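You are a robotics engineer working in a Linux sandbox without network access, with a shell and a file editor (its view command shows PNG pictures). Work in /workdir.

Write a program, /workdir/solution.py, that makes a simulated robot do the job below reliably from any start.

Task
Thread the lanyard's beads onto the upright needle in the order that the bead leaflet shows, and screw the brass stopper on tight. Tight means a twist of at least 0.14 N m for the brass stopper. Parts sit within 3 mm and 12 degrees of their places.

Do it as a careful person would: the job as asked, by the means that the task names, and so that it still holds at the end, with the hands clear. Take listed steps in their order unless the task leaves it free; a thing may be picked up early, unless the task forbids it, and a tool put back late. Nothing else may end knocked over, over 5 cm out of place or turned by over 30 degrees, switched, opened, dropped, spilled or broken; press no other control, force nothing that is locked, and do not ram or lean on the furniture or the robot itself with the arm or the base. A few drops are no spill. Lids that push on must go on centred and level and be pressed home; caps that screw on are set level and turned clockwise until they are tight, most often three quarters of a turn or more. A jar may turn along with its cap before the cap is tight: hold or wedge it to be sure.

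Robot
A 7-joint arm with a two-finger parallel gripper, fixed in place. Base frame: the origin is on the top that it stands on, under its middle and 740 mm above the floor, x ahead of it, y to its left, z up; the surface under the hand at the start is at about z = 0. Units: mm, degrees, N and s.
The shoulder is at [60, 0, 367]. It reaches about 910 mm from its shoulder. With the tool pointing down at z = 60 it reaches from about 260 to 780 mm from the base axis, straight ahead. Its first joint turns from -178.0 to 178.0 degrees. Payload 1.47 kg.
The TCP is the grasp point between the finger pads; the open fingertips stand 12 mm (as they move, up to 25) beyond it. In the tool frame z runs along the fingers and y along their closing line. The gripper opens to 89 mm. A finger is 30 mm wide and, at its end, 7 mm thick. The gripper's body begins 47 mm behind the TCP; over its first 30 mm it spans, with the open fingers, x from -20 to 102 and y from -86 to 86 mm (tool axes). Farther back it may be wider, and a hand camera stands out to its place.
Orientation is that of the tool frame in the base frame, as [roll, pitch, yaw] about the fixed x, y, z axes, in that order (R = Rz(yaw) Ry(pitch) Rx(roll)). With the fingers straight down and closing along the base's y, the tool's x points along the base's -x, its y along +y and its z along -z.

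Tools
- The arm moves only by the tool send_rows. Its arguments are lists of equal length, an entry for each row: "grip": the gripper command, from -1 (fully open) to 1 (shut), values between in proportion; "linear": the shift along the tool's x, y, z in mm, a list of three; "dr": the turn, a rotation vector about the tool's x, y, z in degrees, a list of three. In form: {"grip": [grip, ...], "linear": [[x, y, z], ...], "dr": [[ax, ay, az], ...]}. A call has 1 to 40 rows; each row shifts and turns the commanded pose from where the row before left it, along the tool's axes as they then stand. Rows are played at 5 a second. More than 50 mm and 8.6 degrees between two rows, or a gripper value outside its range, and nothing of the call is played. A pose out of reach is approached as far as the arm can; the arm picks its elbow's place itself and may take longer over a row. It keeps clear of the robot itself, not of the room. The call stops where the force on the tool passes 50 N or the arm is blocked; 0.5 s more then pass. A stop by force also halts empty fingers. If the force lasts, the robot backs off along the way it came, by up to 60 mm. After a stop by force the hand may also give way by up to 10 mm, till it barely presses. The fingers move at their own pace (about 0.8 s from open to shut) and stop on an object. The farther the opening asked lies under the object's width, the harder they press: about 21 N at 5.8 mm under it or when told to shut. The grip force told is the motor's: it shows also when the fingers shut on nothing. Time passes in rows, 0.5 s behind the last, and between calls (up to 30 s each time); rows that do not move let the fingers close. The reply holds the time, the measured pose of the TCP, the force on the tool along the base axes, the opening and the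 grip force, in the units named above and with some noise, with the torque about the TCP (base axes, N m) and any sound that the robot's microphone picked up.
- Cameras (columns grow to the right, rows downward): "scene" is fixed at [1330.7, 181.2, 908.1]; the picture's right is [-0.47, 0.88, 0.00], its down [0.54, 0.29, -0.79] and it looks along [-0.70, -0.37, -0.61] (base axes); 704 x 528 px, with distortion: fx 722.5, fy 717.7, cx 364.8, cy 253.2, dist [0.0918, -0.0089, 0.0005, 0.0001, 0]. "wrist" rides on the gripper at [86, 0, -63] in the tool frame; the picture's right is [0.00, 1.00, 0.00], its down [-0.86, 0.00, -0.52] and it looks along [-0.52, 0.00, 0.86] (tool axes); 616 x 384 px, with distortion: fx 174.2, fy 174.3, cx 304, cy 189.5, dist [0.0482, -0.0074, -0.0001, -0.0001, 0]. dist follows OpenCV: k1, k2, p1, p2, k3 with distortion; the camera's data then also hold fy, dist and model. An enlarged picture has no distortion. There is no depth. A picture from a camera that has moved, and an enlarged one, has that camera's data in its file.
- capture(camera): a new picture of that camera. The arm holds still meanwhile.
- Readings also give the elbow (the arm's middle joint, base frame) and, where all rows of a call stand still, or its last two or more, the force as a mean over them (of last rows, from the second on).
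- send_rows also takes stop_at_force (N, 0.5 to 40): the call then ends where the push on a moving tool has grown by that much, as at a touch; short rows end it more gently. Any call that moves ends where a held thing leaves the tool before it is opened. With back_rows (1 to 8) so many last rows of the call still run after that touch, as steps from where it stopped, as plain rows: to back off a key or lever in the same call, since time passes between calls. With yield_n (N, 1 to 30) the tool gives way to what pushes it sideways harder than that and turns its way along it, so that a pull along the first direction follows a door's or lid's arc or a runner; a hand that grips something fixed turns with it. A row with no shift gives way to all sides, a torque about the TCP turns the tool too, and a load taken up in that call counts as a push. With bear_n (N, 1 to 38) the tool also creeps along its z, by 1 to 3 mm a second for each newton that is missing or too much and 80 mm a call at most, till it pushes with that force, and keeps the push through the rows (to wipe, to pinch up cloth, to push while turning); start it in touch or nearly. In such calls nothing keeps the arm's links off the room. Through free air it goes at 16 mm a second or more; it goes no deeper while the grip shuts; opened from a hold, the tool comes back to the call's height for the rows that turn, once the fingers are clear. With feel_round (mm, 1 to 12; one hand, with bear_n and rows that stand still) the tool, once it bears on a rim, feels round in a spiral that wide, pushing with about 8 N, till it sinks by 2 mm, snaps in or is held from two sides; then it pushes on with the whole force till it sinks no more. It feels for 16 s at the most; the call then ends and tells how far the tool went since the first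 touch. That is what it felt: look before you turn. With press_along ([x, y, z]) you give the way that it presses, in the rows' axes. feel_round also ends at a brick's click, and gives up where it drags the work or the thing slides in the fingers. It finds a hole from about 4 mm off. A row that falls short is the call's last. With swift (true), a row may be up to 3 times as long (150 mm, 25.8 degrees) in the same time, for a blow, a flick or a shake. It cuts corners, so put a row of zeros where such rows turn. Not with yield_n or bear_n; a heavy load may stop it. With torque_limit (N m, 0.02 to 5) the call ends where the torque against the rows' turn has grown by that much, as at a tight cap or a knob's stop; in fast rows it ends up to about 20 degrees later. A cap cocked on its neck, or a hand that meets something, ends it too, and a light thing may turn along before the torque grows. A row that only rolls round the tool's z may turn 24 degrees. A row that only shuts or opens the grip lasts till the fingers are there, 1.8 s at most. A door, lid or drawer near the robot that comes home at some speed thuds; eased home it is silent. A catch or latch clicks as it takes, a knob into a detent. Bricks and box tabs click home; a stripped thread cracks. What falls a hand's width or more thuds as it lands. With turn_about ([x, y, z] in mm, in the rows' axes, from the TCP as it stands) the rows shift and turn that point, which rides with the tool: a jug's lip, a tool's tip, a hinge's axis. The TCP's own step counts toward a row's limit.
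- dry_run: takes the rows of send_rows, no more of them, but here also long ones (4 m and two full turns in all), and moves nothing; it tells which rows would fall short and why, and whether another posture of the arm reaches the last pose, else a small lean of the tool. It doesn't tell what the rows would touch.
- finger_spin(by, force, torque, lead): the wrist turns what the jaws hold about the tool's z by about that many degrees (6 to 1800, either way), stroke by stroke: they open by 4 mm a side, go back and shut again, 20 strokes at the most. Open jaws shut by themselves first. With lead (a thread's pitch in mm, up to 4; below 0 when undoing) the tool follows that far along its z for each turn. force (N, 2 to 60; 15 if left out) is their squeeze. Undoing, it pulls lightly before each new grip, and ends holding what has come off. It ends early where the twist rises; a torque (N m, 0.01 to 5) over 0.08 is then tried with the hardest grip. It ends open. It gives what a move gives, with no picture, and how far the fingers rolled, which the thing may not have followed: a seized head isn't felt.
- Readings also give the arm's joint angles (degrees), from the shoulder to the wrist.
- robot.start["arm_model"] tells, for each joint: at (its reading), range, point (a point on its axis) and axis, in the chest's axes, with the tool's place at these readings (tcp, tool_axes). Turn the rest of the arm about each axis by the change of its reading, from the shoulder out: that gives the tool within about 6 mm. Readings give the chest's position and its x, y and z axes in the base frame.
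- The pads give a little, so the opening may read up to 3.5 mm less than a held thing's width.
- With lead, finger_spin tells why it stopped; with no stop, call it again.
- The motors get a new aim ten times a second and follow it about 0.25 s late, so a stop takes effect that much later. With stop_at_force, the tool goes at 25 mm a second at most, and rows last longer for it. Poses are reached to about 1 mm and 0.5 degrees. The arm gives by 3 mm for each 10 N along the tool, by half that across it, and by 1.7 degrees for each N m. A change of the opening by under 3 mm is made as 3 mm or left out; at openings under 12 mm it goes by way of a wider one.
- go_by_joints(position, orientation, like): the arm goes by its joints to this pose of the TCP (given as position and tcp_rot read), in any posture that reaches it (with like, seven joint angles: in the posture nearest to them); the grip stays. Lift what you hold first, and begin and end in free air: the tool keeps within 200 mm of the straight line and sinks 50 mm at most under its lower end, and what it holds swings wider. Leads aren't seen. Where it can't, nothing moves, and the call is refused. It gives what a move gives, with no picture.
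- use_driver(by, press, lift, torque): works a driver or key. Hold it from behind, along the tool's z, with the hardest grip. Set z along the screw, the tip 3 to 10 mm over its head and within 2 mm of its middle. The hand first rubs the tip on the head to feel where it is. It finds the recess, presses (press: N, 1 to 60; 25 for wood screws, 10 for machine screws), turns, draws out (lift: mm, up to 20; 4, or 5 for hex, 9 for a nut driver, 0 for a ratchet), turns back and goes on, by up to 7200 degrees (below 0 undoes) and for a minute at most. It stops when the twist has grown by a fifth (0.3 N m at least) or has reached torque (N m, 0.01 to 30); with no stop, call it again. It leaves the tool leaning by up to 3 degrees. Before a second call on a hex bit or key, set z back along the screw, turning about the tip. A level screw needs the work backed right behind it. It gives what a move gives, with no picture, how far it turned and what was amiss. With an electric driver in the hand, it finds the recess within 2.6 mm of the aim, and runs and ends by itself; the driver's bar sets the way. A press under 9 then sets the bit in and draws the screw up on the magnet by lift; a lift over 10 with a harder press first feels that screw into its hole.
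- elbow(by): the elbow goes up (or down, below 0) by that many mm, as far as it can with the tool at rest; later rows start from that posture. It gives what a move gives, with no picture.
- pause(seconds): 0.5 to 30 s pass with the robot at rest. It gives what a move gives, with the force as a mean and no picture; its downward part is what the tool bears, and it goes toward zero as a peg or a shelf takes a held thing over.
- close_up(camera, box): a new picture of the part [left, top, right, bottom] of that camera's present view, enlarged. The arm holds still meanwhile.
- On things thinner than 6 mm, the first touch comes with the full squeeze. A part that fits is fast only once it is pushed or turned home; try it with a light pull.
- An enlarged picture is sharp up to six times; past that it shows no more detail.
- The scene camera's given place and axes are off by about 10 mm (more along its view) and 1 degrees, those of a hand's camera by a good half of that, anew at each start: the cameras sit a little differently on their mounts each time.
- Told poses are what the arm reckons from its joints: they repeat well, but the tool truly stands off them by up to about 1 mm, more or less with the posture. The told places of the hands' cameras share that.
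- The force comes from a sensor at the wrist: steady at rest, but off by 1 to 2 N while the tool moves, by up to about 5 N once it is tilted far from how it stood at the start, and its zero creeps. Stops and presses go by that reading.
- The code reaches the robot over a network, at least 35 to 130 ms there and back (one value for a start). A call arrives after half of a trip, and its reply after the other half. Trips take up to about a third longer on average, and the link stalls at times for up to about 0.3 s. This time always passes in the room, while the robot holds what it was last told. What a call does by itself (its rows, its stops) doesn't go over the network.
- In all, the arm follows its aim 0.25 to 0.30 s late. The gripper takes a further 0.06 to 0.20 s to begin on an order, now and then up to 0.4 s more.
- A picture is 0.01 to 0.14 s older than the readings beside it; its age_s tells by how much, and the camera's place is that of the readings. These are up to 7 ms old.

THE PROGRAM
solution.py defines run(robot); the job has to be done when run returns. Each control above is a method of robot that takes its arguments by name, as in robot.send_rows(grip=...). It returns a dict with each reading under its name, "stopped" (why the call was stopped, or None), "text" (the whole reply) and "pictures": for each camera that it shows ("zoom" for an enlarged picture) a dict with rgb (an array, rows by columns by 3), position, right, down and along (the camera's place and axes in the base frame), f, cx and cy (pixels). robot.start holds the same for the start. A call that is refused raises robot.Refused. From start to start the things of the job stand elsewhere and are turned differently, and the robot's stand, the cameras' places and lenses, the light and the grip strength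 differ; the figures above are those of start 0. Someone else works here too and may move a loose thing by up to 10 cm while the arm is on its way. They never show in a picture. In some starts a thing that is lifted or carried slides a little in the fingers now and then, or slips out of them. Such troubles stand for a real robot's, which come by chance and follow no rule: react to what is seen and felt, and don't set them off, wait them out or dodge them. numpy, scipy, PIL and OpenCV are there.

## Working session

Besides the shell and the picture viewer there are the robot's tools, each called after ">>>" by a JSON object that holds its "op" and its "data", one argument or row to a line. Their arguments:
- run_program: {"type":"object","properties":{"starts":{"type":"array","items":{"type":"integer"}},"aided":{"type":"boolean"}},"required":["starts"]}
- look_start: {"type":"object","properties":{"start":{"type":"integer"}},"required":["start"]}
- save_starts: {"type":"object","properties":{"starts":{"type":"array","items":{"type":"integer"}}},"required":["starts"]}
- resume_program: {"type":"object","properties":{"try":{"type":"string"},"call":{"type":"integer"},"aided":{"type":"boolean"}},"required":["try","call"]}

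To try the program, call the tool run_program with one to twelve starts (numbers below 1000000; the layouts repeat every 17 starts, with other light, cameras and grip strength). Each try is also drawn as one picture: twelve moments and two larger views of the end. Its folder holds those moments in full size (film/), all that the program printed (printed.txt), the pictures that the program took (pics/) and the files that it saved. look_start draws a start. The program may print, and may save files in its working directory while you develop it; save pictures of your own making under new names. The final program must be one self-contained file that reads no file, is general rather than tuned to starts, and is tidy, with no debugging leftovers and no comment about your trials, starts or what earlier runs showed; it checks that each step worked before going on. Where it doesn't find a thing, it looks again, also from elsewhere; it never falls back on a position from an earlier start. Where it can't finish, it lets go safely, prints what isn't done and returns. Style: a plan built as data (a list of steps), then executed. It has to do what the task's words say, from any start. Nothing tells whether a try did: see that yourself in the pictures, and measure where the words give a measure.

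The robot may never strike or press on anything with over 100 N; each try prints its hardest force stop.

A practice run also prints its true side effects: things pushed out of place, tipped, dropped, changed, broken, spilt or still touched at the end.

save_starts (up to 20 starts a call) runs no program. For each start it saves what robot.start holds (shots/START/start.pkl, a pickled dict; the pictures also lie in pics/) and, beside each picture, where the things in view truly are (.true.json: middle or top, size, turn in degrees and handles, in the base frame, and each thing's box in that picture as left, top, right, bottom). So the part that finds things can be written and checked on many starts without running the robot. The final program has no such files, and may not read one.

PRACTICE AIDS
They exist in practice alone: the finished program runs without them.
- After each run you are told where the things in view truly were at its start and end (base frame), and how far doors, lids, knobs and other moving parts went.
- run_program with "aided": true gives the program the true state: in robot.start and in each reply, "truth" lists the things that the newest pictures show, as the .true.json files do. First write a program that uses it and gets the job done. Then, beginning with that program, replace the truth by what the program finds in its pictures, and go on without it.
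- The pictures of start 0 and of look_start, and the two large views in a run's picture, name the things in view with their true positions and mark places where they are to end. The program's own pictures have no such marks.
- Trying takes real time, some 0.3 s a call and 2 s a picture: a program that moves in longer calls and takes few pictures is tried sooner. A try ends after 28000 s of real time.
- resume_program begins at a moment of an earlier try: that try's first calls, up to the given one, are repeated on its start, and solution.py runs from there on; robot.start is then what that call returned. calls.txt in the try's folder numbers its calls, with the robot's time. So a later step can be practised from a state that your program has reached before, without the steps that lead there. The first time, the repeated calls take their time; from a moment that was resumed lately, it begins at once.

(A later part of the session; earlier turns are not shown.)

>>> {"op": "run_program", "data": {
  "starts": [122,125,127,131,132,133,120,121,124,126,128,129],
  "aided": true
}}

```text
start 122: the program ran to its end; ended at 602 s after 373 calls; force stops 0; side effects: none; picture: runs/017_start122/film.png
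truly, at the start (base frame, mm): disc bead middle [660.0, -429.0, 5.0], turned -107.0 degrees; round bead middle [359.0, -195.0, 9.0], turned -29.0 degrees; barrel bead middle [571.0, -202.0, 10.0], turned -118.0 degrees; hex bead middle [764.0, -307.0, 8.0], turned -143.0 degrees; round bead middle [426.0, -421.0, 9.0], turned 52.0 degrees; hex bead middle [549.0, -370.0, 8.0], turned 94.0 degrees; barrel bead middle [500.0, -226.0, 10.0], turned 89.0 degrees; round bead middle [536.0, -460.0, 9.0], turned -57.0 degrees; disc bead middle [666.0, -118.0, 5.0], turned -34.0 degrees; brass stopper middle [811.0, -356.0, 8.0], turned 9.0 degrees
truly, at the end (base frame, mm): brass stopper middle [811.0, -356.0, 8.0], turned 9.0 degrees; bead leaflet middle [572.0, -593.0, 133.0], turned -178.0 degrees

start 125: the program ran to its end; ended at 795 s after 429 calls; force stops 0; side effects: none; picture: runs/017_start125/film.png
truly, at the start (base frame, mm): disc bead middle [586.0, -349.0, 5.0], turned -74.0 degrees; round bead middle [630.0, -274.0, 9.0], turned 177.0 degrees; barrel bead middle [401.0, -278.0, 10.0], turned -123.0 degrees; hex bead middle [687.0, -274.0, 8.0], turned 50.0 degrees; round bead middle [755.0, -180.0, 9.0], turned 164.0 degrees; hex bead middle [583.0, -133.0, 8.0], turned 58.0 degrees; barrel bead middle [664.0, -78.0, 10.0], turned -159.0 degrees; round bead middle [667.0, -14.0, 9.0], turned 42.0 degrees; disc bead middle [733.0, -348.0, 5.0], turned 61.0 degrees; brass stopper middle [665.0, -180.0, 8.0], turned 23.0 degrees; blue cord plug middle [250.0, -351.0, 7.0], turned 180.0 degrees; orange cord plug middle [193.0, -351.0, 7.0], turned 180.0 degrees; blue strand middle [255.0, -225.0, 4.0]; orange strand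 middle [198.0, -225.0, 4.0]; braid chart middle [5.0, -489.0, 133.0], turned -180.0 degrees; blue cord plug middle [250.0, -99.0, 7.0], turned -180.0 degrees
truly, at the end (base frame, mm): disc bead middle [615.0, -225.0, 25.0], turned -161.0 degrees; round bead middle [615.0, -225.0, 39.0], turned -170.0 degrees; barrel bead middle [615.0, -226.0, 57.0], turned -98.0 degrees; hex bead middle [615.0, -225.0, 75.0], turned 29.0 degrees; round bead middle [616.0, -225.0, 91.0], turned 142.0 degrees; hex bead middle [615.0, -226.0, 107.0], turned 30.0 degrees; barrel bead middle [615.0, -225.0, 125.0], turned -163.0 degrees; round bead middle [615.0, -225.0, 143.0], turned 4.0 degrees; disc bead middle [616.0, -225.0, 157.0], turned 52.0 degrees; brass stopper middle [615.0, -225.0, 172.0], turned 131.0 degrees; bead leaflet middle [604.0, -491.0, 133.0], turned 178.0 degrees

start 127: the program ran to its end; ended at 86 s after 61 calls; force stops 5, the hardest at 51 N; side effects: none; picture: runs/017_start127/film.png
truly, at the start (base frame, mm): disc bead middle [390.0, -127.0, 5.0], turned -43.0 degrees; round bead middle [422.0, -71.0, 9.0], turned -137.0 degrees; barrel bead middle [768.0, -228.0, 10.0], turned 70.0 degrees; hex bead middle [689.0, -22.0, 8.0], turned 157.0 degrees; round bead middle [592.0, -304.0, 9.0], turned -93.0 degrees; hex bead middle [634.0, -110.0, 8.0], turned -134.0 degrees; barrel bead middle [333.0, -281.0, 10.0], turned 73.0 degrees; round bead middle [518.0, -320.0, 9.0], turned -138.0 degrees; disc bead middle [434.0, -222.0, 5.0], turned 122.0 degrees; brass stopper middle [605.0, -183.0, 8.0], turned -108.0 degrees; blue cord plug middle [200.0, -99.0, 7.0], turned -180.0 degrees; blue strand middle [205.0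, -225.0, 4.0]
truly, at the end (base frame, mm): disc bead middle [390.0, -127.0, 5.0], turned -43.0 degrees; round bead middle [422.0, -71.0, 9.0], turned -137.0 degrees; barrel bead middle [768.0, -228.0, 10.0], turned 70.0 degrees; hex bead middle [689.0, -22.0, 8.0], turned 157.0 degrees; round bead middle [592.0, -304.0, 9.0], turned -93.0 degrees; hex bead middle [634.0, -110.0, 8.0], turned -134.0 degrees; barrel bead middle [333.0, -281.0, 10.0], turned 73.0 degrees; round bead middle [518.0, -320.0, 9.0], turned -138.0 degrees; disc bead middle [565.0, -225.0, 25.0], turned 145.0 degrees; brass stopper middle [605.0, -183.0, 8.0], turned -108.0 degrees; bead leaflet middle [546.0, -468.0, 133.0], turned -179.0 degrees; blue strand middle [205.0, -225.0, 4.0]; blue cord plug middle [200.0, -99.0, 7.0], turned -180.0 degrees; blue cord plug middle [200.0, -351.0, 7.0], turned 180.0 degrees; orange strand middle [148.0, -225.0, 4.0]

start 131: the program ran to its end; ended at 472 s after 244 calls; force stops 0; side effects: none; picture: runs/017_start131/film.png
truly, at the start (base frame, mm): disc bead middle [300.0, -273.0, 5.0], turned -81.0 degrees; round bead middle [405.0, -167.0, 9.0], turned -125.0 degrees; barrel bead middle [492.0, -236.0, 10.0], turned -60.0 degrees; hex bead middle [580.0, -450.0, 8.0], turned 141.0 degrees; round bead middle [674.0, -346.0, 9.0], turned 141.0 degrees; hex bead middle [450.0, -372.0, 8.0], turned 92.0 degrees; barrel bead middle [372.0, -280.0, 10.0], turned -141.0 degrees; round bead middle [241.0, -358.0, 9.0], turned -64.0 degrees; disc bead middle [558.0, -314.0, 5.0], turned -167.0 degrees; brass stopper middle [168.0, -261.0, 8.0], turned -53.0 degrees; bead leaflet middle [324.0, -552.0, 133.0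], turned 171.0 degrees; blue cord plug middle [50.0, -451.0, 7.0], turned 180.0 degrees
truly, at the end (base frame, mm): disc bead middle [415.0, -325.0, 25.0], turned -82.0 degrees; round bead middle [415.0, -326.0, 39.0], turned -146.0 degrees; barrel bead middle [414.0, -325.0, 57.0], turned -86.0 degrees; hex bead middle [416.0, -325.0, 75.0], turned 170.0 degrees; round bead middle [415.0, -325.0, 91.0], turned 122.0 degrees; hex bead middle [415.0, -325.0, 107.0], turned 124.0 degrees; barrel bead middle [415.0, -324.0, 125.0], turned -98.0 degrees; round bead middle [416.0, -325.0, 143.0], turned -45.0 degrees; disc bead middle [415.0, -325.0, 157.0], turned -178.0 degrees; brass stopper middle [415.0, -325.0, 172.0], turned -21.0 degrees; bead leaflet middle [324.0, -552.0, 133.0], turned 171.0 degrees

start 132: the program ran to its end; ended at 784 s after 476 calls; force stops 0; side effects: none; picture: runs/017_start132/film.png
truly, at the start (base frame, mm): disc bead middle [97.0, 332.0, 5.0], turned -112.0 degrees; round bead middle [404.0, 206.0, 9.0], turned 171.0 degrees; barrel bead middle [323.0, 317.0, 10.0], turned -99.0 degrees; hex bead middle [268.0, 386.0, 8.0], turned 87.0 degrees; round bead middle [377.0, 673.0, 9.0], turned 146.0 degrees; hex bead middle [222.0, 344.0, 8.0], turned -21.0 degrees; barrel bead middle [330.0, 662.0, 10.0], turned 119.0 degrees; round bead middle [411.0, 306.0, 9.0], turned 118.0 degrees; disc bead middle [322.0, 599.0, 5.0], turned -22.0 degrees; brass stopper middle [367.0, 438.0, 8.0], turned -31.0 degrees
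truly, at the end (base frame, mm): disc bead middle [97.0, 332.0, 5.0], turned -112.0 degrees; round bead middle [324.0, 416.0, 39.0], turned 125.0 degrees; barrel bead middle [325.0, 415.0, 58.0], turned -107.0 degrees; hex bead middle [346.0, 549.0, 8.0], turned -27.0 degrees; round bead middle [377.0, 673.0, 9.0], turned 146.0 degrees; hex bead middle [222.0, 344.0, 8.0], turned -21.0 degrees; barrel bead middle [330.0, 662.0, 10.0], turned 119.0 degrees; round bead middle [411.0, 306.0, 9.0], turned 118.0 degrees; disc bead middle [325.0, 415.0, 25.0], turned -60.0 degrees; brass stopper middle [367.0, 438.0, 8.0], turned -31.0 degrees; bead leaflet middle [589.0, 408.0, 133.0], turned -92.0 degrees

start 133: the program ran to its end; ended at 757 s after 357 calls; force stops 0; side effects: none; picture: runs/017_start133/film.png
truly, at the start (base frame, mm): disc bead middle [556.0, -317.0, 5.0], turned -49.0 degrees; round bead middle [444.0, -174.0, 9.0], turned 66.0 degrees; barrel bead middle [618.0, -319.0, 10.0], turned 115.0 degrees; hex bead middle [489.0, -317.0, 8.0], turned 167.0 degrees; round bead middle [741.0, -297.0, 9.0], turned 54.0 degrees; hex bead middle [654.0, -108.0, 8.0], turned 78.0 degrees; barrel bead middle [689.0, -293.0, 10.0], turned -43.0 degrees; round bead middle [462.0, -258.0, 9.0], turned -133.0 degrees; disc bead middle [601.0, -217.0, 5.0], turned -131.0 degrees; brass stopper middle [345.0, -115.0, 8.0], turned 0.0 degrees
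truly, at the end (base frame, mm): disc bead middle [565.0, -275.0, 25.0], turned -168.0 degrees; round bead middle [564.0, -275.0, 39.0], turned 78.0 degrees; barrel bead middle [565.0, -276.0, 58.0], turned 170.0 degrees; hex bead middle [564.0, -276.0, 75.0], turned 178.0 degrees; round bead middle [565.0, -276.0, 91.0], turned 64.0 degrees; hex bead middle [565.0, -275.0, 108.0], turned 59.0 degrees; barrel bead middle [565.0, -276.0, 125.0], turned -25.0 degrees; round bead middle [565.0, -275.0, 144.0], turned -76.0 degrees; disc bead middle [565.0, -275.0, 157.0], turned -50.0 degrees; brass stopper middle [565.0, -275.0, 170.0], turned -134.0 degrees; bead leaflet middle [566.0, -537.0, 133.0], turned -178.0 degrees

start 120: the program ran to its end; ended at 427 s after 245 calls; force stops 0; side effects: none; picture: runs/017_start120/film.png
truly, at the start (base frame, mm): disc bead middle [253.0, -739.0, 5.0], turned -127.0 degrees; round bead middle [-16.0, -563.0, 9.0], turned 158.0 degrees; barrel bead middle [398.0, -513.0, 10.0], turned -60.0 degrees; hex bead middle [275.0, -627.0, 8.0], turned -23.0 degrees; round bead middle [151.0, -467.0, 9.0], turned -84.0 degrees; hex bead middle [97.0, -575.0, 8.0], turned -8.0 degrees; barrel bead middle [179.0, -684.0, 10.0], turned -75.0 degrees; round bead middle [172.0, -373.0, 9.0], turned 11.0 degrees; disc bead middle [201.0, -502.0, 5.0], turned 179.0 degrees; brass stopper middle [17.0, -439.0, 8.0], turned -157.0 degrees; blue cord plug middle [0.0, -212.0, 7.0], turned 135.0 degrees; blue strand middle [-85.0, -304.0, 4.0]
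truly, at the end (base frame, mm): disc bead middle [170.0, -559.0, 157.0], turned -136.0 degrees; round bead middle [170.0, -559.0, 39.0], turned -123.0 degrees; barrel bead middle [170.0, -559.0, 57.0], turned -92.0 degrees; hex bead middle [169.0, -559.0, 75.0], turned -47.0 degrees; round bead middle [170.0, -558.0, 91.0], turned -67.0 degrees; hex bead middle [170.0, -558.0, 107.0], turned 75.0 degrees; barrel bead middle [169.0, -559.0, 125.0], turned -70.0 degrees; round bead middle [169.0, -559.0, 143.0], turned 43.0 degrees; disc bead middle [170.0, -559.0, 25.0], turned 68.0 degrees; brass stopper middle [170.0, -559.0, 174.0], turned -147.0 degrees; bead leaflet middle [31.0, -803.0, 133.0], turned 136.0 degrees

start 121: the program ran to its end; ended at 418 s after 248 calls; force stops 0; side effects: none; picture: runs/017_start121/film.png
truly, at the start (base frame, mm): disc bead middle [647.0, -221.0, 5.0], turned 15.0 degrees; round bead middle [362.0, -334.0, 9.0], turned 30.0 degrees; barrel bead middle [725.0, -187.0, 10.0], turned 27.0 degrees; hex bead middle [408.0, -339.0, 8.0], turned 102.0 degrees; round bead middle [514.0, -225.0, 9.0], turned 155.0 degrees; hex bead middle [650.0, -167.0, 8.0], turned 152.0 degrees; barrel bead middle [491.0, -409.0, 10.0], turned -81.0 degrees; round bead middle [732.0, -313.0, 9.0], turned -29.0 degrees; disc bead middle [542.0, -281.0, 5.0], turned 29.0 degrees; brass stopper middle [676.0, -424.0, 8.0], turned 74.0 degrees; blue cord plug middle [250.0, -199.0, 7.0], turned -180.0 degrees
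truly, at the end (base frame, mm): disc bead middle [615.0, -326.0, 157.0], turned -11.0 degrees; round bead middle [614.0, -325.0, 39.0], turned 31.0 degrees; barrel bead middle [614.0, -325.0, 57.0], turned 6.0 degrees; hex bead middle [614.0, -324.0, 75.0], turned 115.0 degrees; round bead middle [615.0, -324.0, 91.0], turned 152.0 degrees; hex bead middle [615.0, -326.0, 107.0], turned 125.0 degrees; barrel bead middle [615.0, -325.0, 125.0], turned -64.0 degrees; round bead middle [615.0, -326.0, 143.0], turned -40.0 degrees; disc bead middle [615.0, -326.0, 25.0], turned 60.0 degrees; brass stopper middle [615.0, -325.0, 174.0], turned 82.0 degrees; bead leaflet middle [588.0, -597.0, 133.0], turned 179.0 degrees

start 124: the program ran to its end; ended at 419 s after 248 calls; force stops 0; side effects: none; picture: runs/017_start124/film.png
truly, at the start (base frame, mm): disc bead middle [670.0, -247.0, 5.0], turned -31.0 degrees; round bead middle [509.0, -369.0, 9.0], turned 73.0 degrees; barrel bead middle [669.0, -201.0, 10.0], turned -36.0 degrees; hex bead middle [433.0, -210.0, 8.0], turned -75.0 degrees; round bead middle [585.0, -381.0, 9.0], turned 113.0 degrees; hex bead middle [562.0, -236.0, 8.0], turned -47.0 degrees; barrel bead middle [779.0, -92.0, 10.0], turned -113.0 degrees; round bead middle [722.0, -233.0, 9.0], turned -48.0 degrees; disc bead middle [738.0, -289.0, 5.0], turned -55.0 degrees; brass stopper middle [455.0, -293.0, 8.0], turned 132.0 degrees
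truly, at the end (base frame, mm): disc bead middle [616.0, -325.0, 25.0], turned -117.0 degrees; round bead middle [615.0, -325.0, 39.0], turned 77.0 degrees; barrel bead middle [615.0, -326.0, 57.0], turned -38.0 degrees; hex bead middle [615.0, -325.0, 75.0], turned -62.0 degrees; round bead middle [615.0, -324.0, 91.0], turned -17.0 degrees; hex bead middle [615.0, -325.0, 107.0], turned -64.0 degrees; barrel bead middle [615.0, -325.0, 125.0], turned -135.0 degrees; round bead middle [615.0, -326.0, 143.0], turned -62.0 degrees; disc bead middle [615.0, -325.0, 157.0], turned -65.0 degrees; brass stopper middle [615.0, -325.0, 174.0], turned 135.0 degrees; bead leaflet middle [624.0, -581.0, 133.0], turned -177.0 degrees

start 126: the program ran to its end; ended at 492 s after 223 calls; force stops 0; side effects: none; picture: runs/017_start126/film.png
truly, at the start (base frame, mm): disc bead middle [339.0, 633.0, 5.0], turned 158.0 degrees; round bead middle [341.0, 323.0, 9.0], turned 142.0 degrees; barrel bead middle [282.0, 363.0, 10.0], turned 118.0 degrees; hex bead middle [234.0, 389.0, 8.0], turned 58.0 degrees; round bead middle [391.0, 358.0, 9.0], turned -156.0 degrees; hex bead middle [324.0, 419.0, 8.0], turned -127.0 degrees; barrel bead middle [156.0, 555.0, 10.0], turned 161.0 degrees; round bead middle [289.0, 597.0, 9.0], turned -66.0 degrees; disc bead middle [163.0, 500.0, 5.0], turned 106.0 degrees; brass stopper middle [253.0, 211.0, 8.0], turned -3.0 degrees; blue cord plug middle [401.0, 100.0, 7.0], turned -90.0 degrees; orange cord plug middle [401.0, 43.0, 7.0], turned -90.0 degrees; blue strand middle [275.0, 105.0, 4.0]; orange strand middle [275.0, 48.0, 4.0]; braid chart middle [539.0, -145.0, 133.0], turned -90.0 degrees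; blue cord plug middle [149.0, 100.0, 7.0], turned -90.0 degrees
truly, at the end (base frame, mm): disc bead middle [274.0, 465.0, 157.0], turned -160.0 degrees; round bead middle [274.0, 466.0, 39.0], turned -169.0 degrees; barrel bead middle [274.0, 466.0, 58.0], turned 140.0 degrees; hex bead middle [275.0, 465.0, 75.0], turned 99.0 degrees; round bead middle [275.0, 464.0, 91.0], turned -133.0 degrees; hex bead middle [275.0, 465.0, 108.0], turned -30.0 degrees; barrel bead middle [275.0, 465.0, 125.0], turned 158.0 degrees; round bead middle [275.0, 466.0, 144.0], turned -55.0 degrees; disc bead middle [275.0, 465.0, 25.0], turned 136.0 degrees; brass stopper middle [275.0, 465.0, 170.0], turned -115.0 degrees; bead leaflet middle [540.0, 467.0, 133.0], turned -87.0 degrees

start 128: the program ran to its end; ended at 595 s after 279 calls; force stops 0; side effects: none; picture: runs/017_start128/film.png
truly, at the start (base frame, mm): disc bead middle [692.0, -346.0, 5.0], turned -1.0 degrees; round bead middle [571.0, -161.0, 9.0], turned 122.0 degrees; barrel bead middle [549.0, -274.0, 10.0], turned -103.0 degrees; hex bead middle [479.0, -312.0, 8.0], turned -102.0 degrees; round bead middle [456.0, -185.0, 9.0], turned 7.0 degrees; hex bead middle [430.0, -228.0, 8.0], turned -91.0 degrees; barrel bead middle [497.0, -147.0, 10.0], turned -143.0 degrees; round bead middle [561.0, -348.0, 9.0], turned -145.0 degrees; disc bead middle [554.0, -66.0, 5.0], turned -109.0 degrees; brass stopper middle [338.0, -208.0, 8.0], turned 165.0 degrees; blue cord plug middle [200.0, -351.0, 7.0], turned 180.0 degrees; orange cord plug middle [143.0, -351.0, 7.0], turned 180.0 degrees; braid chart middle [-45.0, -489.0, 133.0], turned 180.0 degrees; blue strand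 middle [205.0, -225.0, 4.0]; bead leaflet middle [565.0, -489.0, 133.0], turned 180.0 degrees
truly, at the end (base frame, mm): disc bead middle [565.0, -225.0, 25.0], turned 26.0 degrees; round bead middle [565.0, -224.0, 39.0], turned 167.0 degrees; hex bead middle [566.0, -225.0, 75.0], turned -120.0 degrees; round bead middle [566.0, -225.0, 91.0], turned -28.0 degrees; hex bead middle [566.0, -225.0, 108.0], turned -60.0 degrees; barrel bead middle [565.0, -225.0, 125.0], turned -146.0 degrees; round bead middle [565.0, -225.0, 144.0], turned 135.0 degrees; disc bead middle [565.0, -225.0, 157.0], turned -145.0 degrees; brass stopper middle [565.0, -225.0, 170.0], turned 35.0 degrees; bead leaflet middle [565.0, -489.0, 133.0], turned 180.0 degrees

start 129: the program ran to its end; ended at 382 s after 225 calls; force stops 0; side effects: none; picture: runs/017_start129/film.png
truly, at the start (base frame, mm): disc bead middle [580.0, -314.0, 5.0], turned 68.0 degrees; round bead middle [457.0, -377.0, 9.0], turned -167.0 degrees; barrel bead middle [313.0, -357.0, 10.0], turned -166.0 degrees; hex bead middle [374.0, -300.0, 8.0], turned 28.0 degrees; round bead middle [702.0, -348.0, 9.0], turned -162.0 degrees; hex bead middle [556.0, -179.0, 8.0], turned -44.0 degrees; barrel bead middle [330.0, -175.0, 10.0], turned -78.0 degrees; round bead middle [370.0, -95.0, 9.0], turned 157.0 degrees; disc bead middle [647.0, -224.0, 5.0], turned -70.0 degrees; brass stopper middle [673.0, -147.0, 8.0], turned 85.0 degrees; blue strand middle [155.0, -275.0, 4.0]; blue cord plug middle [150.0, -401.0, 7.0], turned 180.0 degrees; orange strand middle [98.0, -275.0, 4.0]; blue cord plug middle [150.0, -149.0, 7.0], turned -180.0 degrees; orange cord plug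 middle [93.0, -401.0, 7.0], turned 180.0 degrees; orange cord plug middle [93.0, -149.0, 7.0], turned -180.0 degrees
truly, at the end (base frame, mm): disc bead middle [516.0, -275.0, 25.0], turned 57.0 degrees; round bead middle [516.0, -275.0, 39.0], turned -167.0 degrees; barrel bead middle [515.0, -276.0, 57.0], turned -151.0 degrees; hex bead middle [515.0, -275.0, 75.0], turned 52.0 degrees; round bead middle [515.0, -275.0, 91.0], turned -178.0 degrees; hex bead middle [515.0, -276.0, 107.0], turned -64.0 degrees; barrel bead middle [515.0, -275.0, 125.0], turned -92.0 degrees; round bead middle [515.0, -275.0, 143.0], turned 124.0 degrees; disc bead middle [515.0, -275.0, 157.0], turned -99.0 degrees; brass stopper middle [515.0, -275.0, 174.0], turned 66.0 degrees; bead leaflet middle [541.0, -543.0, 133.0], turned 180.0 degrees
```

```bash
cd /workdir && python3 dev/lg.py 017 | grep -v "^#[0-9]* [a-z]* [a-z]* |thread([^|]*|hand [^|]*|entered [^|]*|seen True $" | cut -c1-700 | head -c 16000
```

```text
===== 017_start120
|needle [169.51 -558.95 0. ] -79.10017453 
#40 black disc |thread(-70,0,0.0,40) 
#42  !! pick Mishap it has moved 
#42  black disc: it has moved |examined black [200.38 -501.62 5.48] black disc bead True |thread(100,0,0.0,40) |hand [-0.2 0.4] tilt 0 mis 0.05 |entered 9.4 [-0.5 -0.1] F [-0. -0.] p1 |seen True 
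#155 blue round |thread(0,0,0.0,37) 
#157  !! pick Mishap it is no longer there 
#157  blue round: it is no longer there |examined blue [74.26 -354.23 9.38] blue round bead True |thread(-20,0,0.0,37) |hand [-0.2 0.5] tilt 0 mis 0.09 |entered 9.3 [-0.4 0. ] F [-1. 0.] p1 |seen True 
#179 black disc |shift(0,15,-10.0,40) |spot [298.73, -619.15, 29.66] 15 |examined black [296.98 -615.66 5.35] black disc bead True |thread(0,0,0.0,40) |hand [-0.2 0.4] tilt 0 mis 0.06 |entered 10.0 [-0.5 0.6] F [-0. -0.] p1 |seen True 
#210 set the brass stopper on the thread |thread(0,0,0.0,38) |hand [-0.5 0.3] tilt 0 mis 0.13 |entered 5.7 [-0. 0.3] F [-1. -1.] p1 
    #223 389.4 finger0 {'by': 360, 'force': 20, 'torque': 0.2, 'lead': 0.7} [169.9, -558.9, 192.8] [179.8, 0.2, 101.1] F [0.6, 0.5, 0.2] w 31.4   ['fingers rolled: 360.0'] |seen True 
#225 screw the brass stopper tight 
    #228 397.6 finger0 {'by': 1080, 'force': 20, 'torque': 0.2, 'lead': 0.7} [170.0, -559.7, 369.8] [-179.8, 0.0, 67.2] F [0.6, 0.7, 0.5] w 0.0  the jaws are shut, and hold nothing ['fingers rolled: 0.0'] 
    #231 402.7 finger0 {'by': 1080, 'force': 20, 'torque': 0.2, 'lead': 0.7} [170.0, -559.7, 369.8] [-179.8, 0.0, 67.2] F [0.3, 0.5, 0.7] w 0.0  the jaws are shut, and hold nothing ['fingers rolled: 0.0'] 
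    #234 408.0 finger0 {'by': 1080, 'force': 20, 'torque': 0.2, 'lead': 0.7} [170.0, -559.7, 369.7] [-179.8, 0.0, 67.2] F [0.2, 0.6, 0.8] w 0.0  the jaws are shut, and hold nothing ['fingers rolled: 0.0'] 
    #237 413.4 finger0 {'by': 1080, 'force': 20, 'torque': 0.2, 'lead': 0.7} [170.0, -559.7, 369.6] [-179.8, 0.0, 67.2] F [0.3, 0.7, 0.5] w 0.0  the jaws are shut, and hold nothing ['fingers rolled: 0.0'] 
    #240 418.5 finger0 {'by': 1080, 'force': 20, 'torque': 0.2, 'lead': 0.7} [170.0, -559.8, 369.5] [-179.8, 0.0, 67.2] F [0.1, 0.6, 0.6] w 0.0  the jaws are shut, and hold nothing ['fingers rolled: 0.0'] 
    #243 423.7 finger0 {'by': 1080, 'force': 20, 'torque': 0.2, 'lead': 0.7} [170.2, -559.5, 369.3] [-179.8, 0.0, 67.2] F [0.2, 0.4, 0.7] w 0.0  the jaws are shut, and hold nothing ['fingers rolled: 0.0'] 
#243 Stopped: the stopper did not come tight. Not done: screw the brass stopper tight 
#245 real 240 s, cpu 16 
===== 017_start121
|needle [615.21 -325.66 0. ] -30.49999999 
#147 blue round |shift(0,10,-8.5,37) |spot [708.21, -148.38, 28.3 ] 10 |examined blue [704.11 -147.99 9.39] blue round bead True |thread(0,0,0.0,37) |hand [-0.9 0.4] tilt 0 mis 0.11 |entered 9.4 [-0.5 -0.3] F [-0. 0.] p1 |seen True 
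#193 set the brass stopper on the thread |shift(0,10,-5.0,38) |spot [515.09, -422.8 , 28.46] 10 |examined yellowish [514.46 -421.95 7.99] brass stopper True |thread(0,0,0.0,38) |hand [-0.8 0.3] tilt 0 mis 0.13 |hand [-0.6 0.2] tilt 0 mis 0.13 |entered 5.4 [-1.5 0.3] F [1. 0.] p1 
    #226 381.3 finger0 {'by': 360, 'force': 20, 'torque': 0.2, 'lead': 0.7} [614.9, -325.1, 192.4] [180.0, -0.3, 149.4] F [-0.2, -0.4, 0.0] w 31.6   ['fingers rolled: 360.0'] |seen True 
#228 screw the brass stopper tight 
    #231 388.9 finger0 {'by': 1080, 'force': 20, 'torque': 0.2, 'lead': 0.7} [614.6, -324.1, 369.0] [-179.9, -0.1, 128.7] F [-0.4, -0.5, -0.1] w 0.0  the jaws are shut, and hold nothing ['fingers rolled: 0.0'] 
    #234 394.2 finger0 {'by': 1080, 'force': 20, 'torque': 0.2, 'lead': 0.7} [614.4, -324.1, 369.7] [-179.9, -0.1, 128.7] F [-0.2, -0.6, -0.1] w 0.0  the jaws are shut, and hold nothing ['fingers rolled: 0.0'] 
    #237 399.4 finger0 {'by': 1080, 'force': 20, 'torque': 0.2, 'lead': 0.7} [614.4, -324.0, 369.6] [-179.9, -0.1, 128.7] F [-0.2, -0.5, 0.0] w 0.0  the jaws are shut, and hold nothing ['fingers rolled: 0.0'] 
    #240 404.4 finger0 {'by': 1080, 'force': 20, 'torque': 0.2, 'lead': 0.7} [614.4, -324.0, 369.5] [-179.9, -0.1, 128.7] F [-0.2, -0.5, 0.0] w 0.0  the jaws are shut, and hold nothing ['fingers rolled: 0.0'] 
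    #243 409.4 finger0 {'by': 1080, 'force': 20, 'torque': 0.2, 'lead': 0.7} [614.4, -324.0, 369.4] [-179.9, -0.1, 128.7] F [-0.4, -0.4, -0.1] w 0.0  the jaws are shut, and hold nothing ['fingers rolled: 0.0'] 
    #246 414.9 finger0 {'by': 1080, 'force': 20, 'torque': 0.2, 'lead': 0.7} [614.4, -323.9, 369.3] [-179.9, -0.1, 128.7] F [-0.4, -0.3, 0.0] w 0.0  the jaws are shut, and hold nothing ['fingers rolled: 0.0'] 
#246 Stopped: the stopper did not come tight. Not done: screw the brass stopper tight 
#248 real 235 s, cpu 14 
===== 017_start122
|needle [564.65 -324.98 0. ] -32.70034906 
#39 black disc |shift(0,10,-10.5,40) |spot [674.02, -257.87, 28. ] 10 |examined black [668.12 -256.06 5.06] black disc bead True |thread(0,0,0.0,40) |hand [-0.6 -0.3] tilt 0 mis 0.26 |entered 9.4 [-0. 0.2] F [0. 0.] p1 |seen True 
#100 yellow hex |shift(30,15,5.0,36) |spot [657.46, -250.91, 28.86] 15 |examined yellowish [667.8 -256.16 7.48] yellow hex bead True |thread(-1,0,0.0,36) |hand [-0.3 0. ] tilt 0 mis 0.10 |entered 9.1 [-0.5 -0.1] F [0. -0.] p1 |seen True 
#146 green hex |shift(-59,-6,-10.0,41) |spot [462.96, -406.93, 27.42] -6 |examined green [454.64 -399.22 7.52] green hex bead True |thread(-11,0,0.0,36) |hand [0.1 -0.3] tilt 0 mis 0.09 |entered 8.1 [-0.3 -0.8] F [-0. 0.] p1 |seen True 
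#222 set the brass stopper on the thread |shift(0,42,-10.5,38) 
    #227 370.1 send_r28 {'stop_at_force': 3.0} [818.2, -348.4, 54.2] [-180.0, -44.0, -25.0] F [-0.1, 0.0, -0.1] w 36.8  stopped in row 5: the arm was blocked (forearm on something outside); 
#227  !! pick Mishap a finger came down on something 
#227  brass stopper: a finger came down on something |examined yellowish [810.67 -355.99 7.95] brass stopper True |shift(0,42,-10.5,38) 
    #239 389.9 send_r28 {'stop_at_force': 3.0} [821.3, -340.3, 64.6] [-179.7, -44.6, -24.8] F [0.1, 0.1, 0.1] w 36.8  stopped in row 7: the arm was blocked (forearm on something outside); 
#239  !! pick Mishap a finger came down on something 
#239  brass stopper: a finger came down on something |examined yellowish [810.55 -356.25 7.97] brass stopper True |shift(0,42,-10.5,38) 
    #251 409.7 send_r27 {'stop_at_force': 3.0} [819.9, -345.7, 54.1] [-179.7, -43.9, -24.8] F [0.0, -0.1, 0.0] w 36.8  stopped in row 7: the arm was blocked (forearm on something outside); 
#251  !! pick Mishap a finger came down on something 
#251  brass stopper: a finger came down on something |examined yellowish [810.3 -356.13 7.86] brass stopper True |shift(0,42,-10.5,38) 
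    #262 427.3 send_r7 {'stop_at_force': 4.0} [820.6, -349.1, 61.6] [-179.9, -44.3, -24.5] F [-0.1, -0.4, 0.1] w 36.8  stopped in row 7: the arm was blocked (forearm on something outside); 
#262  !! pick Mishap a finger came down on something 
#262  brass stopper: a finger came down on something |examined yellowish [810.54 -356. 8.01] brass stopper True |shift(0,42,-10.5,38) 
    #273 445.8 send_r7 {'stop_at_force': 4.0} [821.0, -350.0, 64.7] [-179.8, -44.4, -24.7] F [-0.2, -0.1, -0.2] w 36.8  stopped in row 7: the arm was blocked (forearm on something outside); 
#273  !! pick Mishap a finger came down on something 
#273  brass stopper: a finger came down on something |examined yellowish [810.37 -356.06 7.9 ] brass stopper True |shift(0,42,-10.5,38) 
    #284 462.9 send_r7 {'stop_at_force': 4.0} [818.7, -353.4, 69.4] [179.8, -44.6, -24.8] F [-0.1, -0.2, -0.3] w 36.8  stopped in row 7: the arm was blocked (forearm on something outside); 
#284  !! pick Mishap a finger came down on something 
#284  brass stopper: a finger came down on something |examined yellowish [810.66 -356.14 7.89] brass stopper True |shift(0,42,-10.5,38) 
    #295 479.8 send_r7 {'stop_at_force': 4.0} [818.6, -352.2, 65.4] [-179.8, -43.9, -25.0] F [0.1, 0.0, -0.4] w 36.8  stopped in row 7: the arm was blocked (forearm on something outside); 
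#295  !! pick Mishap a finger came down on something 
#295  brass stopper: a finger came down on something |examined yellowish [810.62 -356.22 7.9 ] brass stopper True |shift(0,42,-10.5,38) 
    #305 496.3 send_r1  [804.9, -352.8, 67.2] [179.9, -42.1, -25.2] F [0.2, 0.0, -0.1] w 36.8  stopped in row 1: the arm was blocked; the commanded pose is now the m 
#305  !! pick Mishap the arm was stopped in row 1: the arm was blocked; the commanded pose is now the measured one 
#305  brass stopper: the arm was stopped in row 1: the arm was blocked; the commanded pose is now the measured one |examined yellowish [810.58 -356.13 7.98] brass stopper True |shift(0,42,-10.5,38) 
    #316 512.6 send_r7 {'stop_at_force': 4.0} [808.6, -351.7, 62.7] [-179.8, -42.3, -25.4] F [0.0, -0.4, -0.1] w 36.8  stopped in row 3: the arm was blocked; the commanded pose is now the m 
#316  !! pick Mishap a finger came down on something 
#316  brass stopper: a finger came down on something |examined yellowish [810.53 -356.11 8.04] brass stopper True |shift(0,42,-10.5,38) 
    #327 528.9 send_r7 {'stop_at_force': 4.0} [808.8, -351.2, 62.8] [-179.8, -42.3, -25.2] F [0.1, 0.0, -0.1] w 36.8  stopped in row 4: the arm was blocked; the commanded pose is now the m 
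#327  !! pick Mishap a finger came down on something 
#327  brass stopper: a finger came down on something |examined yellowish [810.65 -356.21 7.76] brass stopper True |shift(0,42,-10.5,38) 
    #338 546.5 send_r7 {'stop_at_force': 4.0} [819.4, -352.9, 68.6] [-180.0, -44.5, -24.9] F [0.0, -0.1, 0.1] w 36.8  stopped in row 7: the arm was blocked (forearm on something outside); 
#338  !! pick Mishap a finger came down on something 
#338  brass stopper: a finger came down on something |examined yellowish [810.57 -356.16 7.91] brass stopper True |shift(0,42,-10.5,38) 
    #349 564.0 send_r7 {'stop_at_force': 4.0} [819.9, -352.7, 70.4] [-179.8, -44.9, -25.0] F [0.1, 0.1, 0.1] w 36.8  stopped in row 7: the arm was blocked (forearm on something outside); 
#349  !! pick Mishap a finger came down on something 
#349  brass stopper: a finger came down on something |examined yellowish [810.7 -356.15 7.9 ] brass stopper True |shift(0,42,-10.5,38) 
    #360 580.8 send_r7 {'stop_at_force': 4.0} [808.6, -350.6, 63.2] [-179.5, -42.0, -25.5] F [-0.5, -1.0, 0.3] w 36.8  stopped in row 3: the arm was blocked (forearm on something outside); 
#360  !! pick Mishap a finger came down on something 
#360  brass stopper: a finger came down on something |examined yellowish [810.39 -356.01 8.1 ] brass stopper True |shift(0,42,-10.5,38) 
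    #371 598.3 send_r7 {'stop_at_force': 4.0} [809.1, -350.2, 62.8] [-179.7, -42.4, -25.3] F [0.0, -0.2, 0.1] w 36.8  stopped in row 4: the arm was blocked (forearm on something outside); 
#371  !! pick Mishap a finger came down on something 
#371  brass stopper: a finger came down on something 
#371 Stopped: the brass stopper could not be put on. Not done: set the brass stopper on the thread; screw the brass stopper tight 
#373 real 369 s, cpu 55 
===== 017_start124
|needle [615.06 -324.55 0. ] -30.50034906 
#85 yellow hex |thread(-13,0,0.0,36) |hand [-1.1 0.2] tilt 0 mis 0.04 |hand [-0.7 0. ] tilt 0 mis 0.05 |entered 9.6 [-2.3 0.1] F [-0. -0.] p1 |seen True 
#136 orange barrel |shift(0,6,-7.0,34) |spot [719.48, -90.52, 28.41] 6 |examined reddish [714.28 -89.27 10.68] orange barrel bead True |thread(0,0,0.0,34) |hand [-1.2 -0.2] tilt 0 mis 0.11 |entered 9.8 [-0.3 -0.2] F [-0. -0.] p1 |seen True 
#182 black disc |shift(0,10,-10.5,40) |spot [693.28, -203.52, 28.74] 10 |examined black [688.87 -201.06 5.47] black disc bead True |thread(0,0,0.0,40) |hand [-0.4 -0.1] tilt 0 mis 0.04 |entered 8.9 [0.1 0.4] F [-0. -0.] p1 |seen True 
#213 set the brass stopper on the thread |thread(0,0,0.0,38) |hand [-0.3 -0.2] tilt 0 mis 0.14 |entered 5.5 [0.1 0.2] F [-0. -0.] p1 
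    #226 381.5 finger0 {'by': 360, 'force': 20, 'torque': 0.2, 'lead': 0.7} [614.9, -324.8, 193.1] [179.8, -0.1, 149.1] F [0.1, 0.3, 0.4] w 32.5   ['fingers rolled: 360.0'] |seen True 
#228 screw the brass stopper tight 
    #231 390.5 finger0 {'by': 1080, 'force': 20, 'torque': 0.2, 'lead': 0.7} [614.8, -323.4, 369.1] [-179.9, -0.2, 128.7] F [-0.1, 0.5, 0.5] w 0.0  the jaws are shut, and hold nothing ['fingers rolled: 0.0'] 
    #234 395.6 finger0 {'by': 1080, 'force': 20, 'torque': 0.2, 'lead': 0.7} [614.8, -323.3, 369.0] [-179.9, -0.2, 128.7] F [-0.1, 0.5, 0.4] w 0.0  the jaws are shut, and hold nothing ['fingers rolled: 0.0'] 
    #237 400.7 finger0 {'by': 1080, 'force': 20, 'torque': 0.2, 'lead': 0.7} [615.3, -321.4, 367.9] [-179.9, -0.2, 128.2] F [-0.3, 0.5, 0.6] w 0.0  the jaws are shut, and hold nothing ['fingers rolled: 0.0'] 
    #240 406.0 finger0 {'by': 1080, 'force': 20, 'torque': 0.2, 'lead': 0.7} [615.2, -321.4, 367.8] [-179.9, -0.2, 128.2] F [-0.4, 0.5, 0.5] w 0.0  the jaws are shut, and hold nothing ['fingers rolled: 0.0'] 
    #243 411.3 finger0 {'by': 1080, 'force': 20, 'torque': 0.2, 'lead': 0.7} [615.2, -321.4, 367.8] [-179.9, -0.2, 128.2] F [-0.3, 0.5, 0.6] w 0.0  the jaws are shut, and hold nothing ['fingers rolled: 0.0'] 
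    #246 416.3 finger0 {'by': 1080, 'force': 20, 'torque': 0.2, 'lead': 0.7} [614.6, -320.2, 366.8] [-179.8, -0.2, 128.2] F [-0.3, 0.3, 0.6] w 0.0  the jaws are shut, and hold nothing ['fingers rolled: 0.0'] 
#246 Stopped: the stopper did not come tight. Not done: screw the brass stopper tight 
#248 real 240 s, cpu 14 
===== 017_start125
|needle [614.62 -225.47 0. ] -36.99790558 
#56 orange round |shift(-39,-10,-10.0,37) |spot [515.5 , -314.5 , 28.99] -10 |examined reddish [505.35 -307.16 9.35] orange round bead True |thread(0,0,0.0,37) |hand [0.1 -0. ] tilt 0 mis 0.08 |entered 8.2 [-0.1 -0. ] F [-0. 0.] p1 |seen True 
#102 yellow hex |thread(-14,0,0.0,36) 
#104  !! pick Mishap it is no longer there 
#104  yellow hex: it is no longer there |examined yellowish [750.32 -279.24 7.86] yellow hex bead True |shift(-30,10,5.0,36) |spot [496.62, -301.46, 29. ] 10 
    #119 183.5 send_r27  [530.6, -295.4, 226.1] [179.9, -10.2, -37.1] F [0.2, 0.1, -0.4] w 0.0  stopped in row 18: the held thing left the tool; the commanded pose is 
#119  yellow hex: it slipped out of the fingers |examined yellowish [605.95 -363.93 10.61] yellow hex bead True |shift(135,0,0.0,40) |spot [504.44, -306.72, 26.32] 0 
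    #136 215.4 send_r38  [564.5, -341.0, 85.3] [179.9, -0.2, 8.9] F [-0.2, 0.0, 0.0] w 0.0  stopped in row 17: the held thing left the tool; the commanded pose is 
#136  yellow hex: it slipped out of the fingers |examined yellowish [570.16 -345.42 10.56] yellow hex bead True |erect(148,-8,-5.5,40) |spot [492.99, -298.96, 25.75] 62.0 |examined yellowish [501.87 -305.25 7.88] yellow hex bead True |thread(17,0,0.0,36) |hand [-0.1 0.2] tilt 0 mis 0.05 |entered 8.2 [0.3 -0.4] F [-0. 0.] p2 |seen True 
#179 red round |shift(0,6,-8.0,37) |spot [584.54, -42.42, 27.8 ] 6 |examined reddish [578.94 -41.3 9.58] red round bead True |thread(0,0,0.0,37) |hand [-0.3 0.3] tilt 0 mis 0.09 |entered 8.5 [-0.4 0.1] F [-0. -0.] p1 |seen True 
#210 green hex |thread(-18,0,0.0,36) |hand [-0.4 0.1] tilt 0 mis 0.05 |hand [-0.8 0.1] tilt 0 mis 0.05 |entered 9.4 [-1.6 0.6] F [-0. 0.] p1 |seen True 
#230 orange barrel |thread(0,0,0.0,34) |hand [-2.7 -0. ] tilt 0 mis 0.27 |hand [-2.7 0. ] tilt 0 mis 0.27 |hand [-2.9 0.1] tilt 0 mis 0.24 
#243  !! bring_over_needle Mishap it has shifted in the fingers 
#243  !! enter Mishap it has shifted in the fingers 
#243  orange barrel: it has shifted in the fingers |spot [611.98, -93.59, 26.67] 0.0 |examined reddish [612.38 -93.61 10.72] orange barrel bead True |thread(-30,0,0.0,34) |hand [-0.2 0.1] tilt 0 mis 0.07 |entered 8.5 [-0.1 0.7] F [-0. 0.] p1 |seen True 
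#270 blue round |thread(0,0,0.0,37) |hand [5.1 0.2] tilt 28 mis 0.29 |hand [6. 0.1] tilt 27 mis 0.33 |hand [6. 0.1] tilt 28 mis 0.32 
#283  !! bring_over_needle Mishap it has shifted in the fingers 
#283  !! enter Mishap it has shifted in the fingers 
```

```bash
cd /workdir && grep -A8 "^screw the" runs/017_start120/log.txt | cut -c1-200; echo; tail -22 runs/017_start127/log.txt | cut -c1-260; echo; grep -E "#22[4-8] " runs/017_start122/log.txt | cut -c1-250
```

```text
screw the brass stopper tight
    #226 394.1 send_r3  [169.9, -559.7, 369.9] [-179.8, 0.0, 67.2] F [0.7, 0.7, 0.7] w 34.4 [-34, 81, -120, 80, 85, 120, 175]  
    #227 395.0 send_r23  [169.9, -559.7, 369.9] [-179.8, 0.0, 67.2] F [0.5, 0.4, 0.5] w 34.4 [-34, 81, -120, 80, 85, 120, 175]  
    #228 397.6 finger0 {'by': 1080, 'force': 20, 'torque': 0.2, 'lead': 0.7} [170.0, -559.7, 369.8] [-179.8, 0.0, 67.2] F [0.6, 0.7, 0.5] w 0.0 [-34, 81, -119, 80, 85, 120, 175] the jaws are shut, and
    #229 399.3 send_r3  [170.0, -559.7, 369.8] [-179.8, 0.0, 67.2] F [0.7, 0.5, 0.6] w 34.0 [-34, 81, -119, 80, 85, 120, 175]  
    #230 400.2 send_r23  [170.0, -559.7, 369.8] [-179.8, 0.0, 67.2] F [0.3, 0.7, 0.2] w 34.0 [-34, 81, -119, 80, 85, 120, 175]  
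    #231 402.7 finger0 {'by': 1080, 'force': 20, 'torque': 0.2, 'lead': 0.7} [170.0, -559.7, 369.8] [-179.8, 0.0, 67.2] F [0.3, 0.5, 0.7] w 0.0 [-34, 81, -119, 80, 85, 120, 175] the jaws are shut, and
    #232 404.6 send_r3  [170.0, -559.7, 369.7] [-179.8, 0.0, 67.2] F [0.5, 0.6, 0.4] w 34.0 [-34, 81, -119, 80, 85, 120, 175]  
    #233 405.5 send_r23  [170.0, -559.7, 369.7] [-179.8, 0.0, 67.2] F [0.4, 0.5, 0.6] w 34.0 [-34, 81, -119, 80, 85, 120, 175]  

  the arm was stopped in row 3: the force on the tool passed its limit at 50 N (the readings are from after the stop); the commanded pose is now the measured one
Traceback (most recent call last):
  File "/workdir/dev/spy.py", line 59, in run
    try: (main or sol.run)(spy)
         ~~~~~~~~~~~~~~~~~^^^^^
  File "/workdir/dev/sol.py", line 1820, in run
    done = done and execute(assembly(job), errors)
                    ~~~~~~~^^^^^^^^^^^^^^^^^^^^^^^
  File "/workdir/dev/sol.py", line 1808, in execute
    carry_out(step)
    ~~~~~~~~~^^^^^^
  File "/workdir/dev/sol.py", line 1798, in carry_out
    step.action(*step.arguments)
    ~~~~~~~~~~~^^^^^^^^^^^^^^^^^
  File "/workdir/dev/sol.py", line 1694, in mount
    self.recover()
    ~~~~~~~~~~~~^^
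  File "/workdir/dev/sol.py", line 1757, in recover
    bench.parts.remove(lost)
    ~~~~~~~~~~~~~~~~~~^^^^^^
ValueError: list.remove(x): x not in list
real 53 s, cpu 6

    #224 pic
    #225 366.5 send_r1  [805.7, -352.8, 66.6] [-179.8, -41.9, -25.2] F [-0.1, 0.0, 0.0] w 36.8 [-24, 79, -2, 53, 9, 6, -7]  
    #226 368.5 send_r7 {'stop_at_force': 4.0} [816.2, -348.0, 52.9] [-179.7, -43.7, -25.0] F [-0.1, -0.1, -0.1] w 36.8 [-23, 85, -2, 46, 9, 6, -6]  
    #227 370.1 send_r28 {'stop_at_force': 3.0} [818.2, -348.4, 54.2] [-180.0, -44.0, -25.0] F [-0.1, 0.0, -0.1] w 36.8 [-23, 85, -3, 45, 9, 6, -5] stopped in row 5: the arm was blocked (forearm on something outside);  
    #228 373.6 send_r14  [636.4, -265.4, 367.7] [-180.0, 0.3, -24.8] F [-0.1, -0.1, 0.1] w 36.8 [-20, 35, -8, 62, 5, 84, -2]  
```

```bash
cd /workdir && grep -B7 "^screw the" runs/017_start120/log.txt | cut -c1-200; grep -B7 "^screw the" runs/017_start121/log.txt | cut -c1-200; echo; grep -n -A22 "^thread the black" runs/017_start127/log.txt | head -42| cut -c1-210; diff <(cat src/[a-z]_*.py) dev/sol.py && echo same; wc -l src/*
```

```text
    #221 369.0 send_r7 {'stop_at_force': 4.5} [169.5, -559.0, 195.0] [180.0, 0.0, -79.0] F [0.8, 0.7, 0.2] w 20.4 [-53, 31, -30, 102, 19, 52, -12]  
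  >> entered 5.7 [-0.   0.3] F [-1. -1.]
    #222 370.3 send_r5 {'stop_at_force': 3.0} [170.0, -559.0, 193.3] [180.0, -0.1, -79.1] F [0.8, 0.7, 0.3] w 20.4 [-53, 31, -30, 102, 19, 52, -12] stopped in row 3: the force on the tool changed by a
    #223 389.4 finger0 {'by': 360, 'force': 20, 'torque': 0.2, 'lead': 0.7} [169.9, -558.9, 192.8] [179.8, 0.2, 101.1] F [0.6, 0.5, 0.2] w 31.4 [-31, 45, -59, 100, 44, 61, 153]  ['fingers rolled: 360.
    #224 392.6 send_r37  [170.2, -560.0, 370.0] [-179.8, 0.1, 67.2] F [0.4, 0.5, 0.9] w 31.4 [-34, 81, -120, 80, 85, 120, 175]  
    #225 pic
  >> seen True
screw the brass stopper tight
    #224 360.9 send_r6 {'stop_at_force': 4.5} [614.2, -325.2, 195.2] [179.9, 0.1, -30.4] F [0.5, -0.5, -0.2] w 20.4 [-24, 42, -9, 79, 6, 59, -4]  
  >> entered 5.4 [-1.5  0.3] F [1. 0.]
    #225 362.3 send_r5 {'stop_at_force': 3.0} [614.9, -324.9, 193.1] [179.9, 0.0, -30.4] F [0.4, -0.4, 0.0] w 20.4 [-24, 42, -8, 80, 6, 59, -4] stopped in row 4: the force on the tool changed by as mu
    #226 381.3 finger0 {'by': 360, 'force': 20, 'torque': 0.2, 'lead': 0.7} [614.9, -325.1, 192.4] [180.0, -0.3, 149.4] F [-0.2, -0.4, 0.0] w 31.6 [-4, 49, -40, 78, 32, 65, 163]  ['fingers rolled: 360
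    #227 384.1 send_r36  [615.2, -323.6, 369.6] [180.0, -0.2, 128.7] F [-0.4, -0.4, 0.0] w 31.6 [0, 72, -106, 53, 85, 114, 176]  
    #228 pic
  >> seen True
screw the brass stopper tight

51:thread the black disc bead
52-  >> grasp ('thread', 'spin 0 lean 0 off 0.0 open 40')
53-    #43 59.2 send_r15  [435.6, -221.1, 72.7] [179.9, 0.1, -30.9] F [-0.4, 0.4, 0.0] w 40.0 [-34, 24, 3, 135, -4, 21, 3]  
54-    #44 pic
55-    #45 60.3 send_r1  [435.0, -222.5, 61.9] [179.9, 0.1, -30.4] F [-0.4, 0.0, -0.1] w 40.0 [-34, 26, 3, 135, -4, 19, 3]  
56-    #46 62.4 send_r7 {'stop_at_force': 4.0} [434.9, -222.2, 28.8] [-179.6, -0.1, -30.4] F [-0.5, 0.4, 0.1] w 40.0 [-34, 32, 3, 134, -4, 14, 3]  
57-    #47 64.2 send_r9 {'stop_at_force': 3.0} [434.6, -222.4, 24.3] [179.9, 0.1, -30.9] F [-0.3, 0.4, 0.5] w 40.0 [-33, 33, 2, 133, -4, 14, 4] stopped in row 6: the force on the tool changed by as much as was 
58-    #48 65.2 send_r2  [435.3, -222.0, 26.3] [179.9, 0.1, -30.4] F [-0.5, 0.4, 0.2] w 40.0 [-33, 32, 2, 133, -4, 14, 3]  
59-    #49 66.9 send_r3  [435.3, -222.1, 26.4] [179.9, 0.1, -30.4] F [-0.4, 0.5, 0.3] w 24.0 [-33, 32, 2, 133, -4, 14, 3]  
60-  >> pick disc [ 434.8  -222.37    4.99] tilt 0 brg 0 mis 0.10 sc -0.04 ('TRUE', 'disc ', array([ 0.8 , -0.37, -0.01]), 0, 122.0)
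61-  >> held [-0.26  0.   21.41] table -0.39
62-    #50 71.2 send_r18  [565.6, -226.1, 225.3] [-179.9, -0.1, -9.3] F [-0.2, 0.0, 0.2] w 24.0 [-30, 22, 7, 106, -3, 52, -13]  
63-    #51 pic
64-  >> hand [-1.2  0.1] disc [ 564.23 -225.94  203.88] tilt 0 brg 0 mis 0.04 sc -0.06 ('TRUE', 'disc ', array([-0.77,  0.06, -0.12]), 1, 143.0)
65-    #52 72.6 send_r3  [567.1, -225.5, 203.5] [180.0, -0.1, -9.3] F [0.0, 0.1, 0.4] w 24.0 [-30, 24, 7, 106, -4, 50, -12]  
66-    #53 74.7 send_r8 {'stop_at_force': 4.5} [566.9, -225.6, 197.1] [-179.9, 0.0, -9.3] F [-0.9, 0.6, 0.1] w 24.0 [-30, 25, 7, 106, -4, 49, -12] stopped in row 7: the force on the tool changed by as much as w
67-    #54 76.2 send_r4 {'stop_at_force': 4.5} [566.8, -225.5, 192.2] [-179.9, -0.1, -9.3] F [-0.2, 0.4, 0.0] w 24.0 [-30, 25, 7, 107, -4, 48, -12]  
68-  >> entered 8.5 [-0.6  0. ] F [-0. -0.]
69-    #55 77.5 send_r11 {'stop_at_force': 4.5} [566.8, -225.5, 185.2] [-179.9, -0.1, -9.3] F [-0.7, 0.4, 0.1] w 24.0 [-30, 26, 6, 107, -4, 47, -12] stopped in row 4: the force on the tool changed by as much as
70-    #56 80.0 send_r9 {'stop_at_force': 4.5} [566.8, -225.7, 148.7] [-179.9, -0.1, -9.3] F [-0.6, 0.4, 0.8] w 4.0 [-30, 30, 6, 108, -4, 42, -12] stopped in row 9: the held thing left the tool; the commanded p
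71-  black disc bead: it slipped out of the fingers
72-  >> spot Pose(position=array([ 476.24, -143.43,   26.44]), yaw=np.float64(-19.01291701239629), lean=0.0)
73-    #57 81.1 send_r18  [566.6, -225.7, 149.0] [180.0, -0.2, -9.3] F [0.0, 0.2, -2.0] w 4.0 [-29, 30, 6, 108, -4, 42, -12] stopped in row 3: the force on the tool passed its limit at 50 N (the  
same
  248 src/a_base.py
  191 src/b_view.py
  127 src/c_find.py
  305 src/d_shape.py
  115 src/e_leaflet.py
  245 src/f_plan.py
  591 src/g_job.py
 1822 total
```

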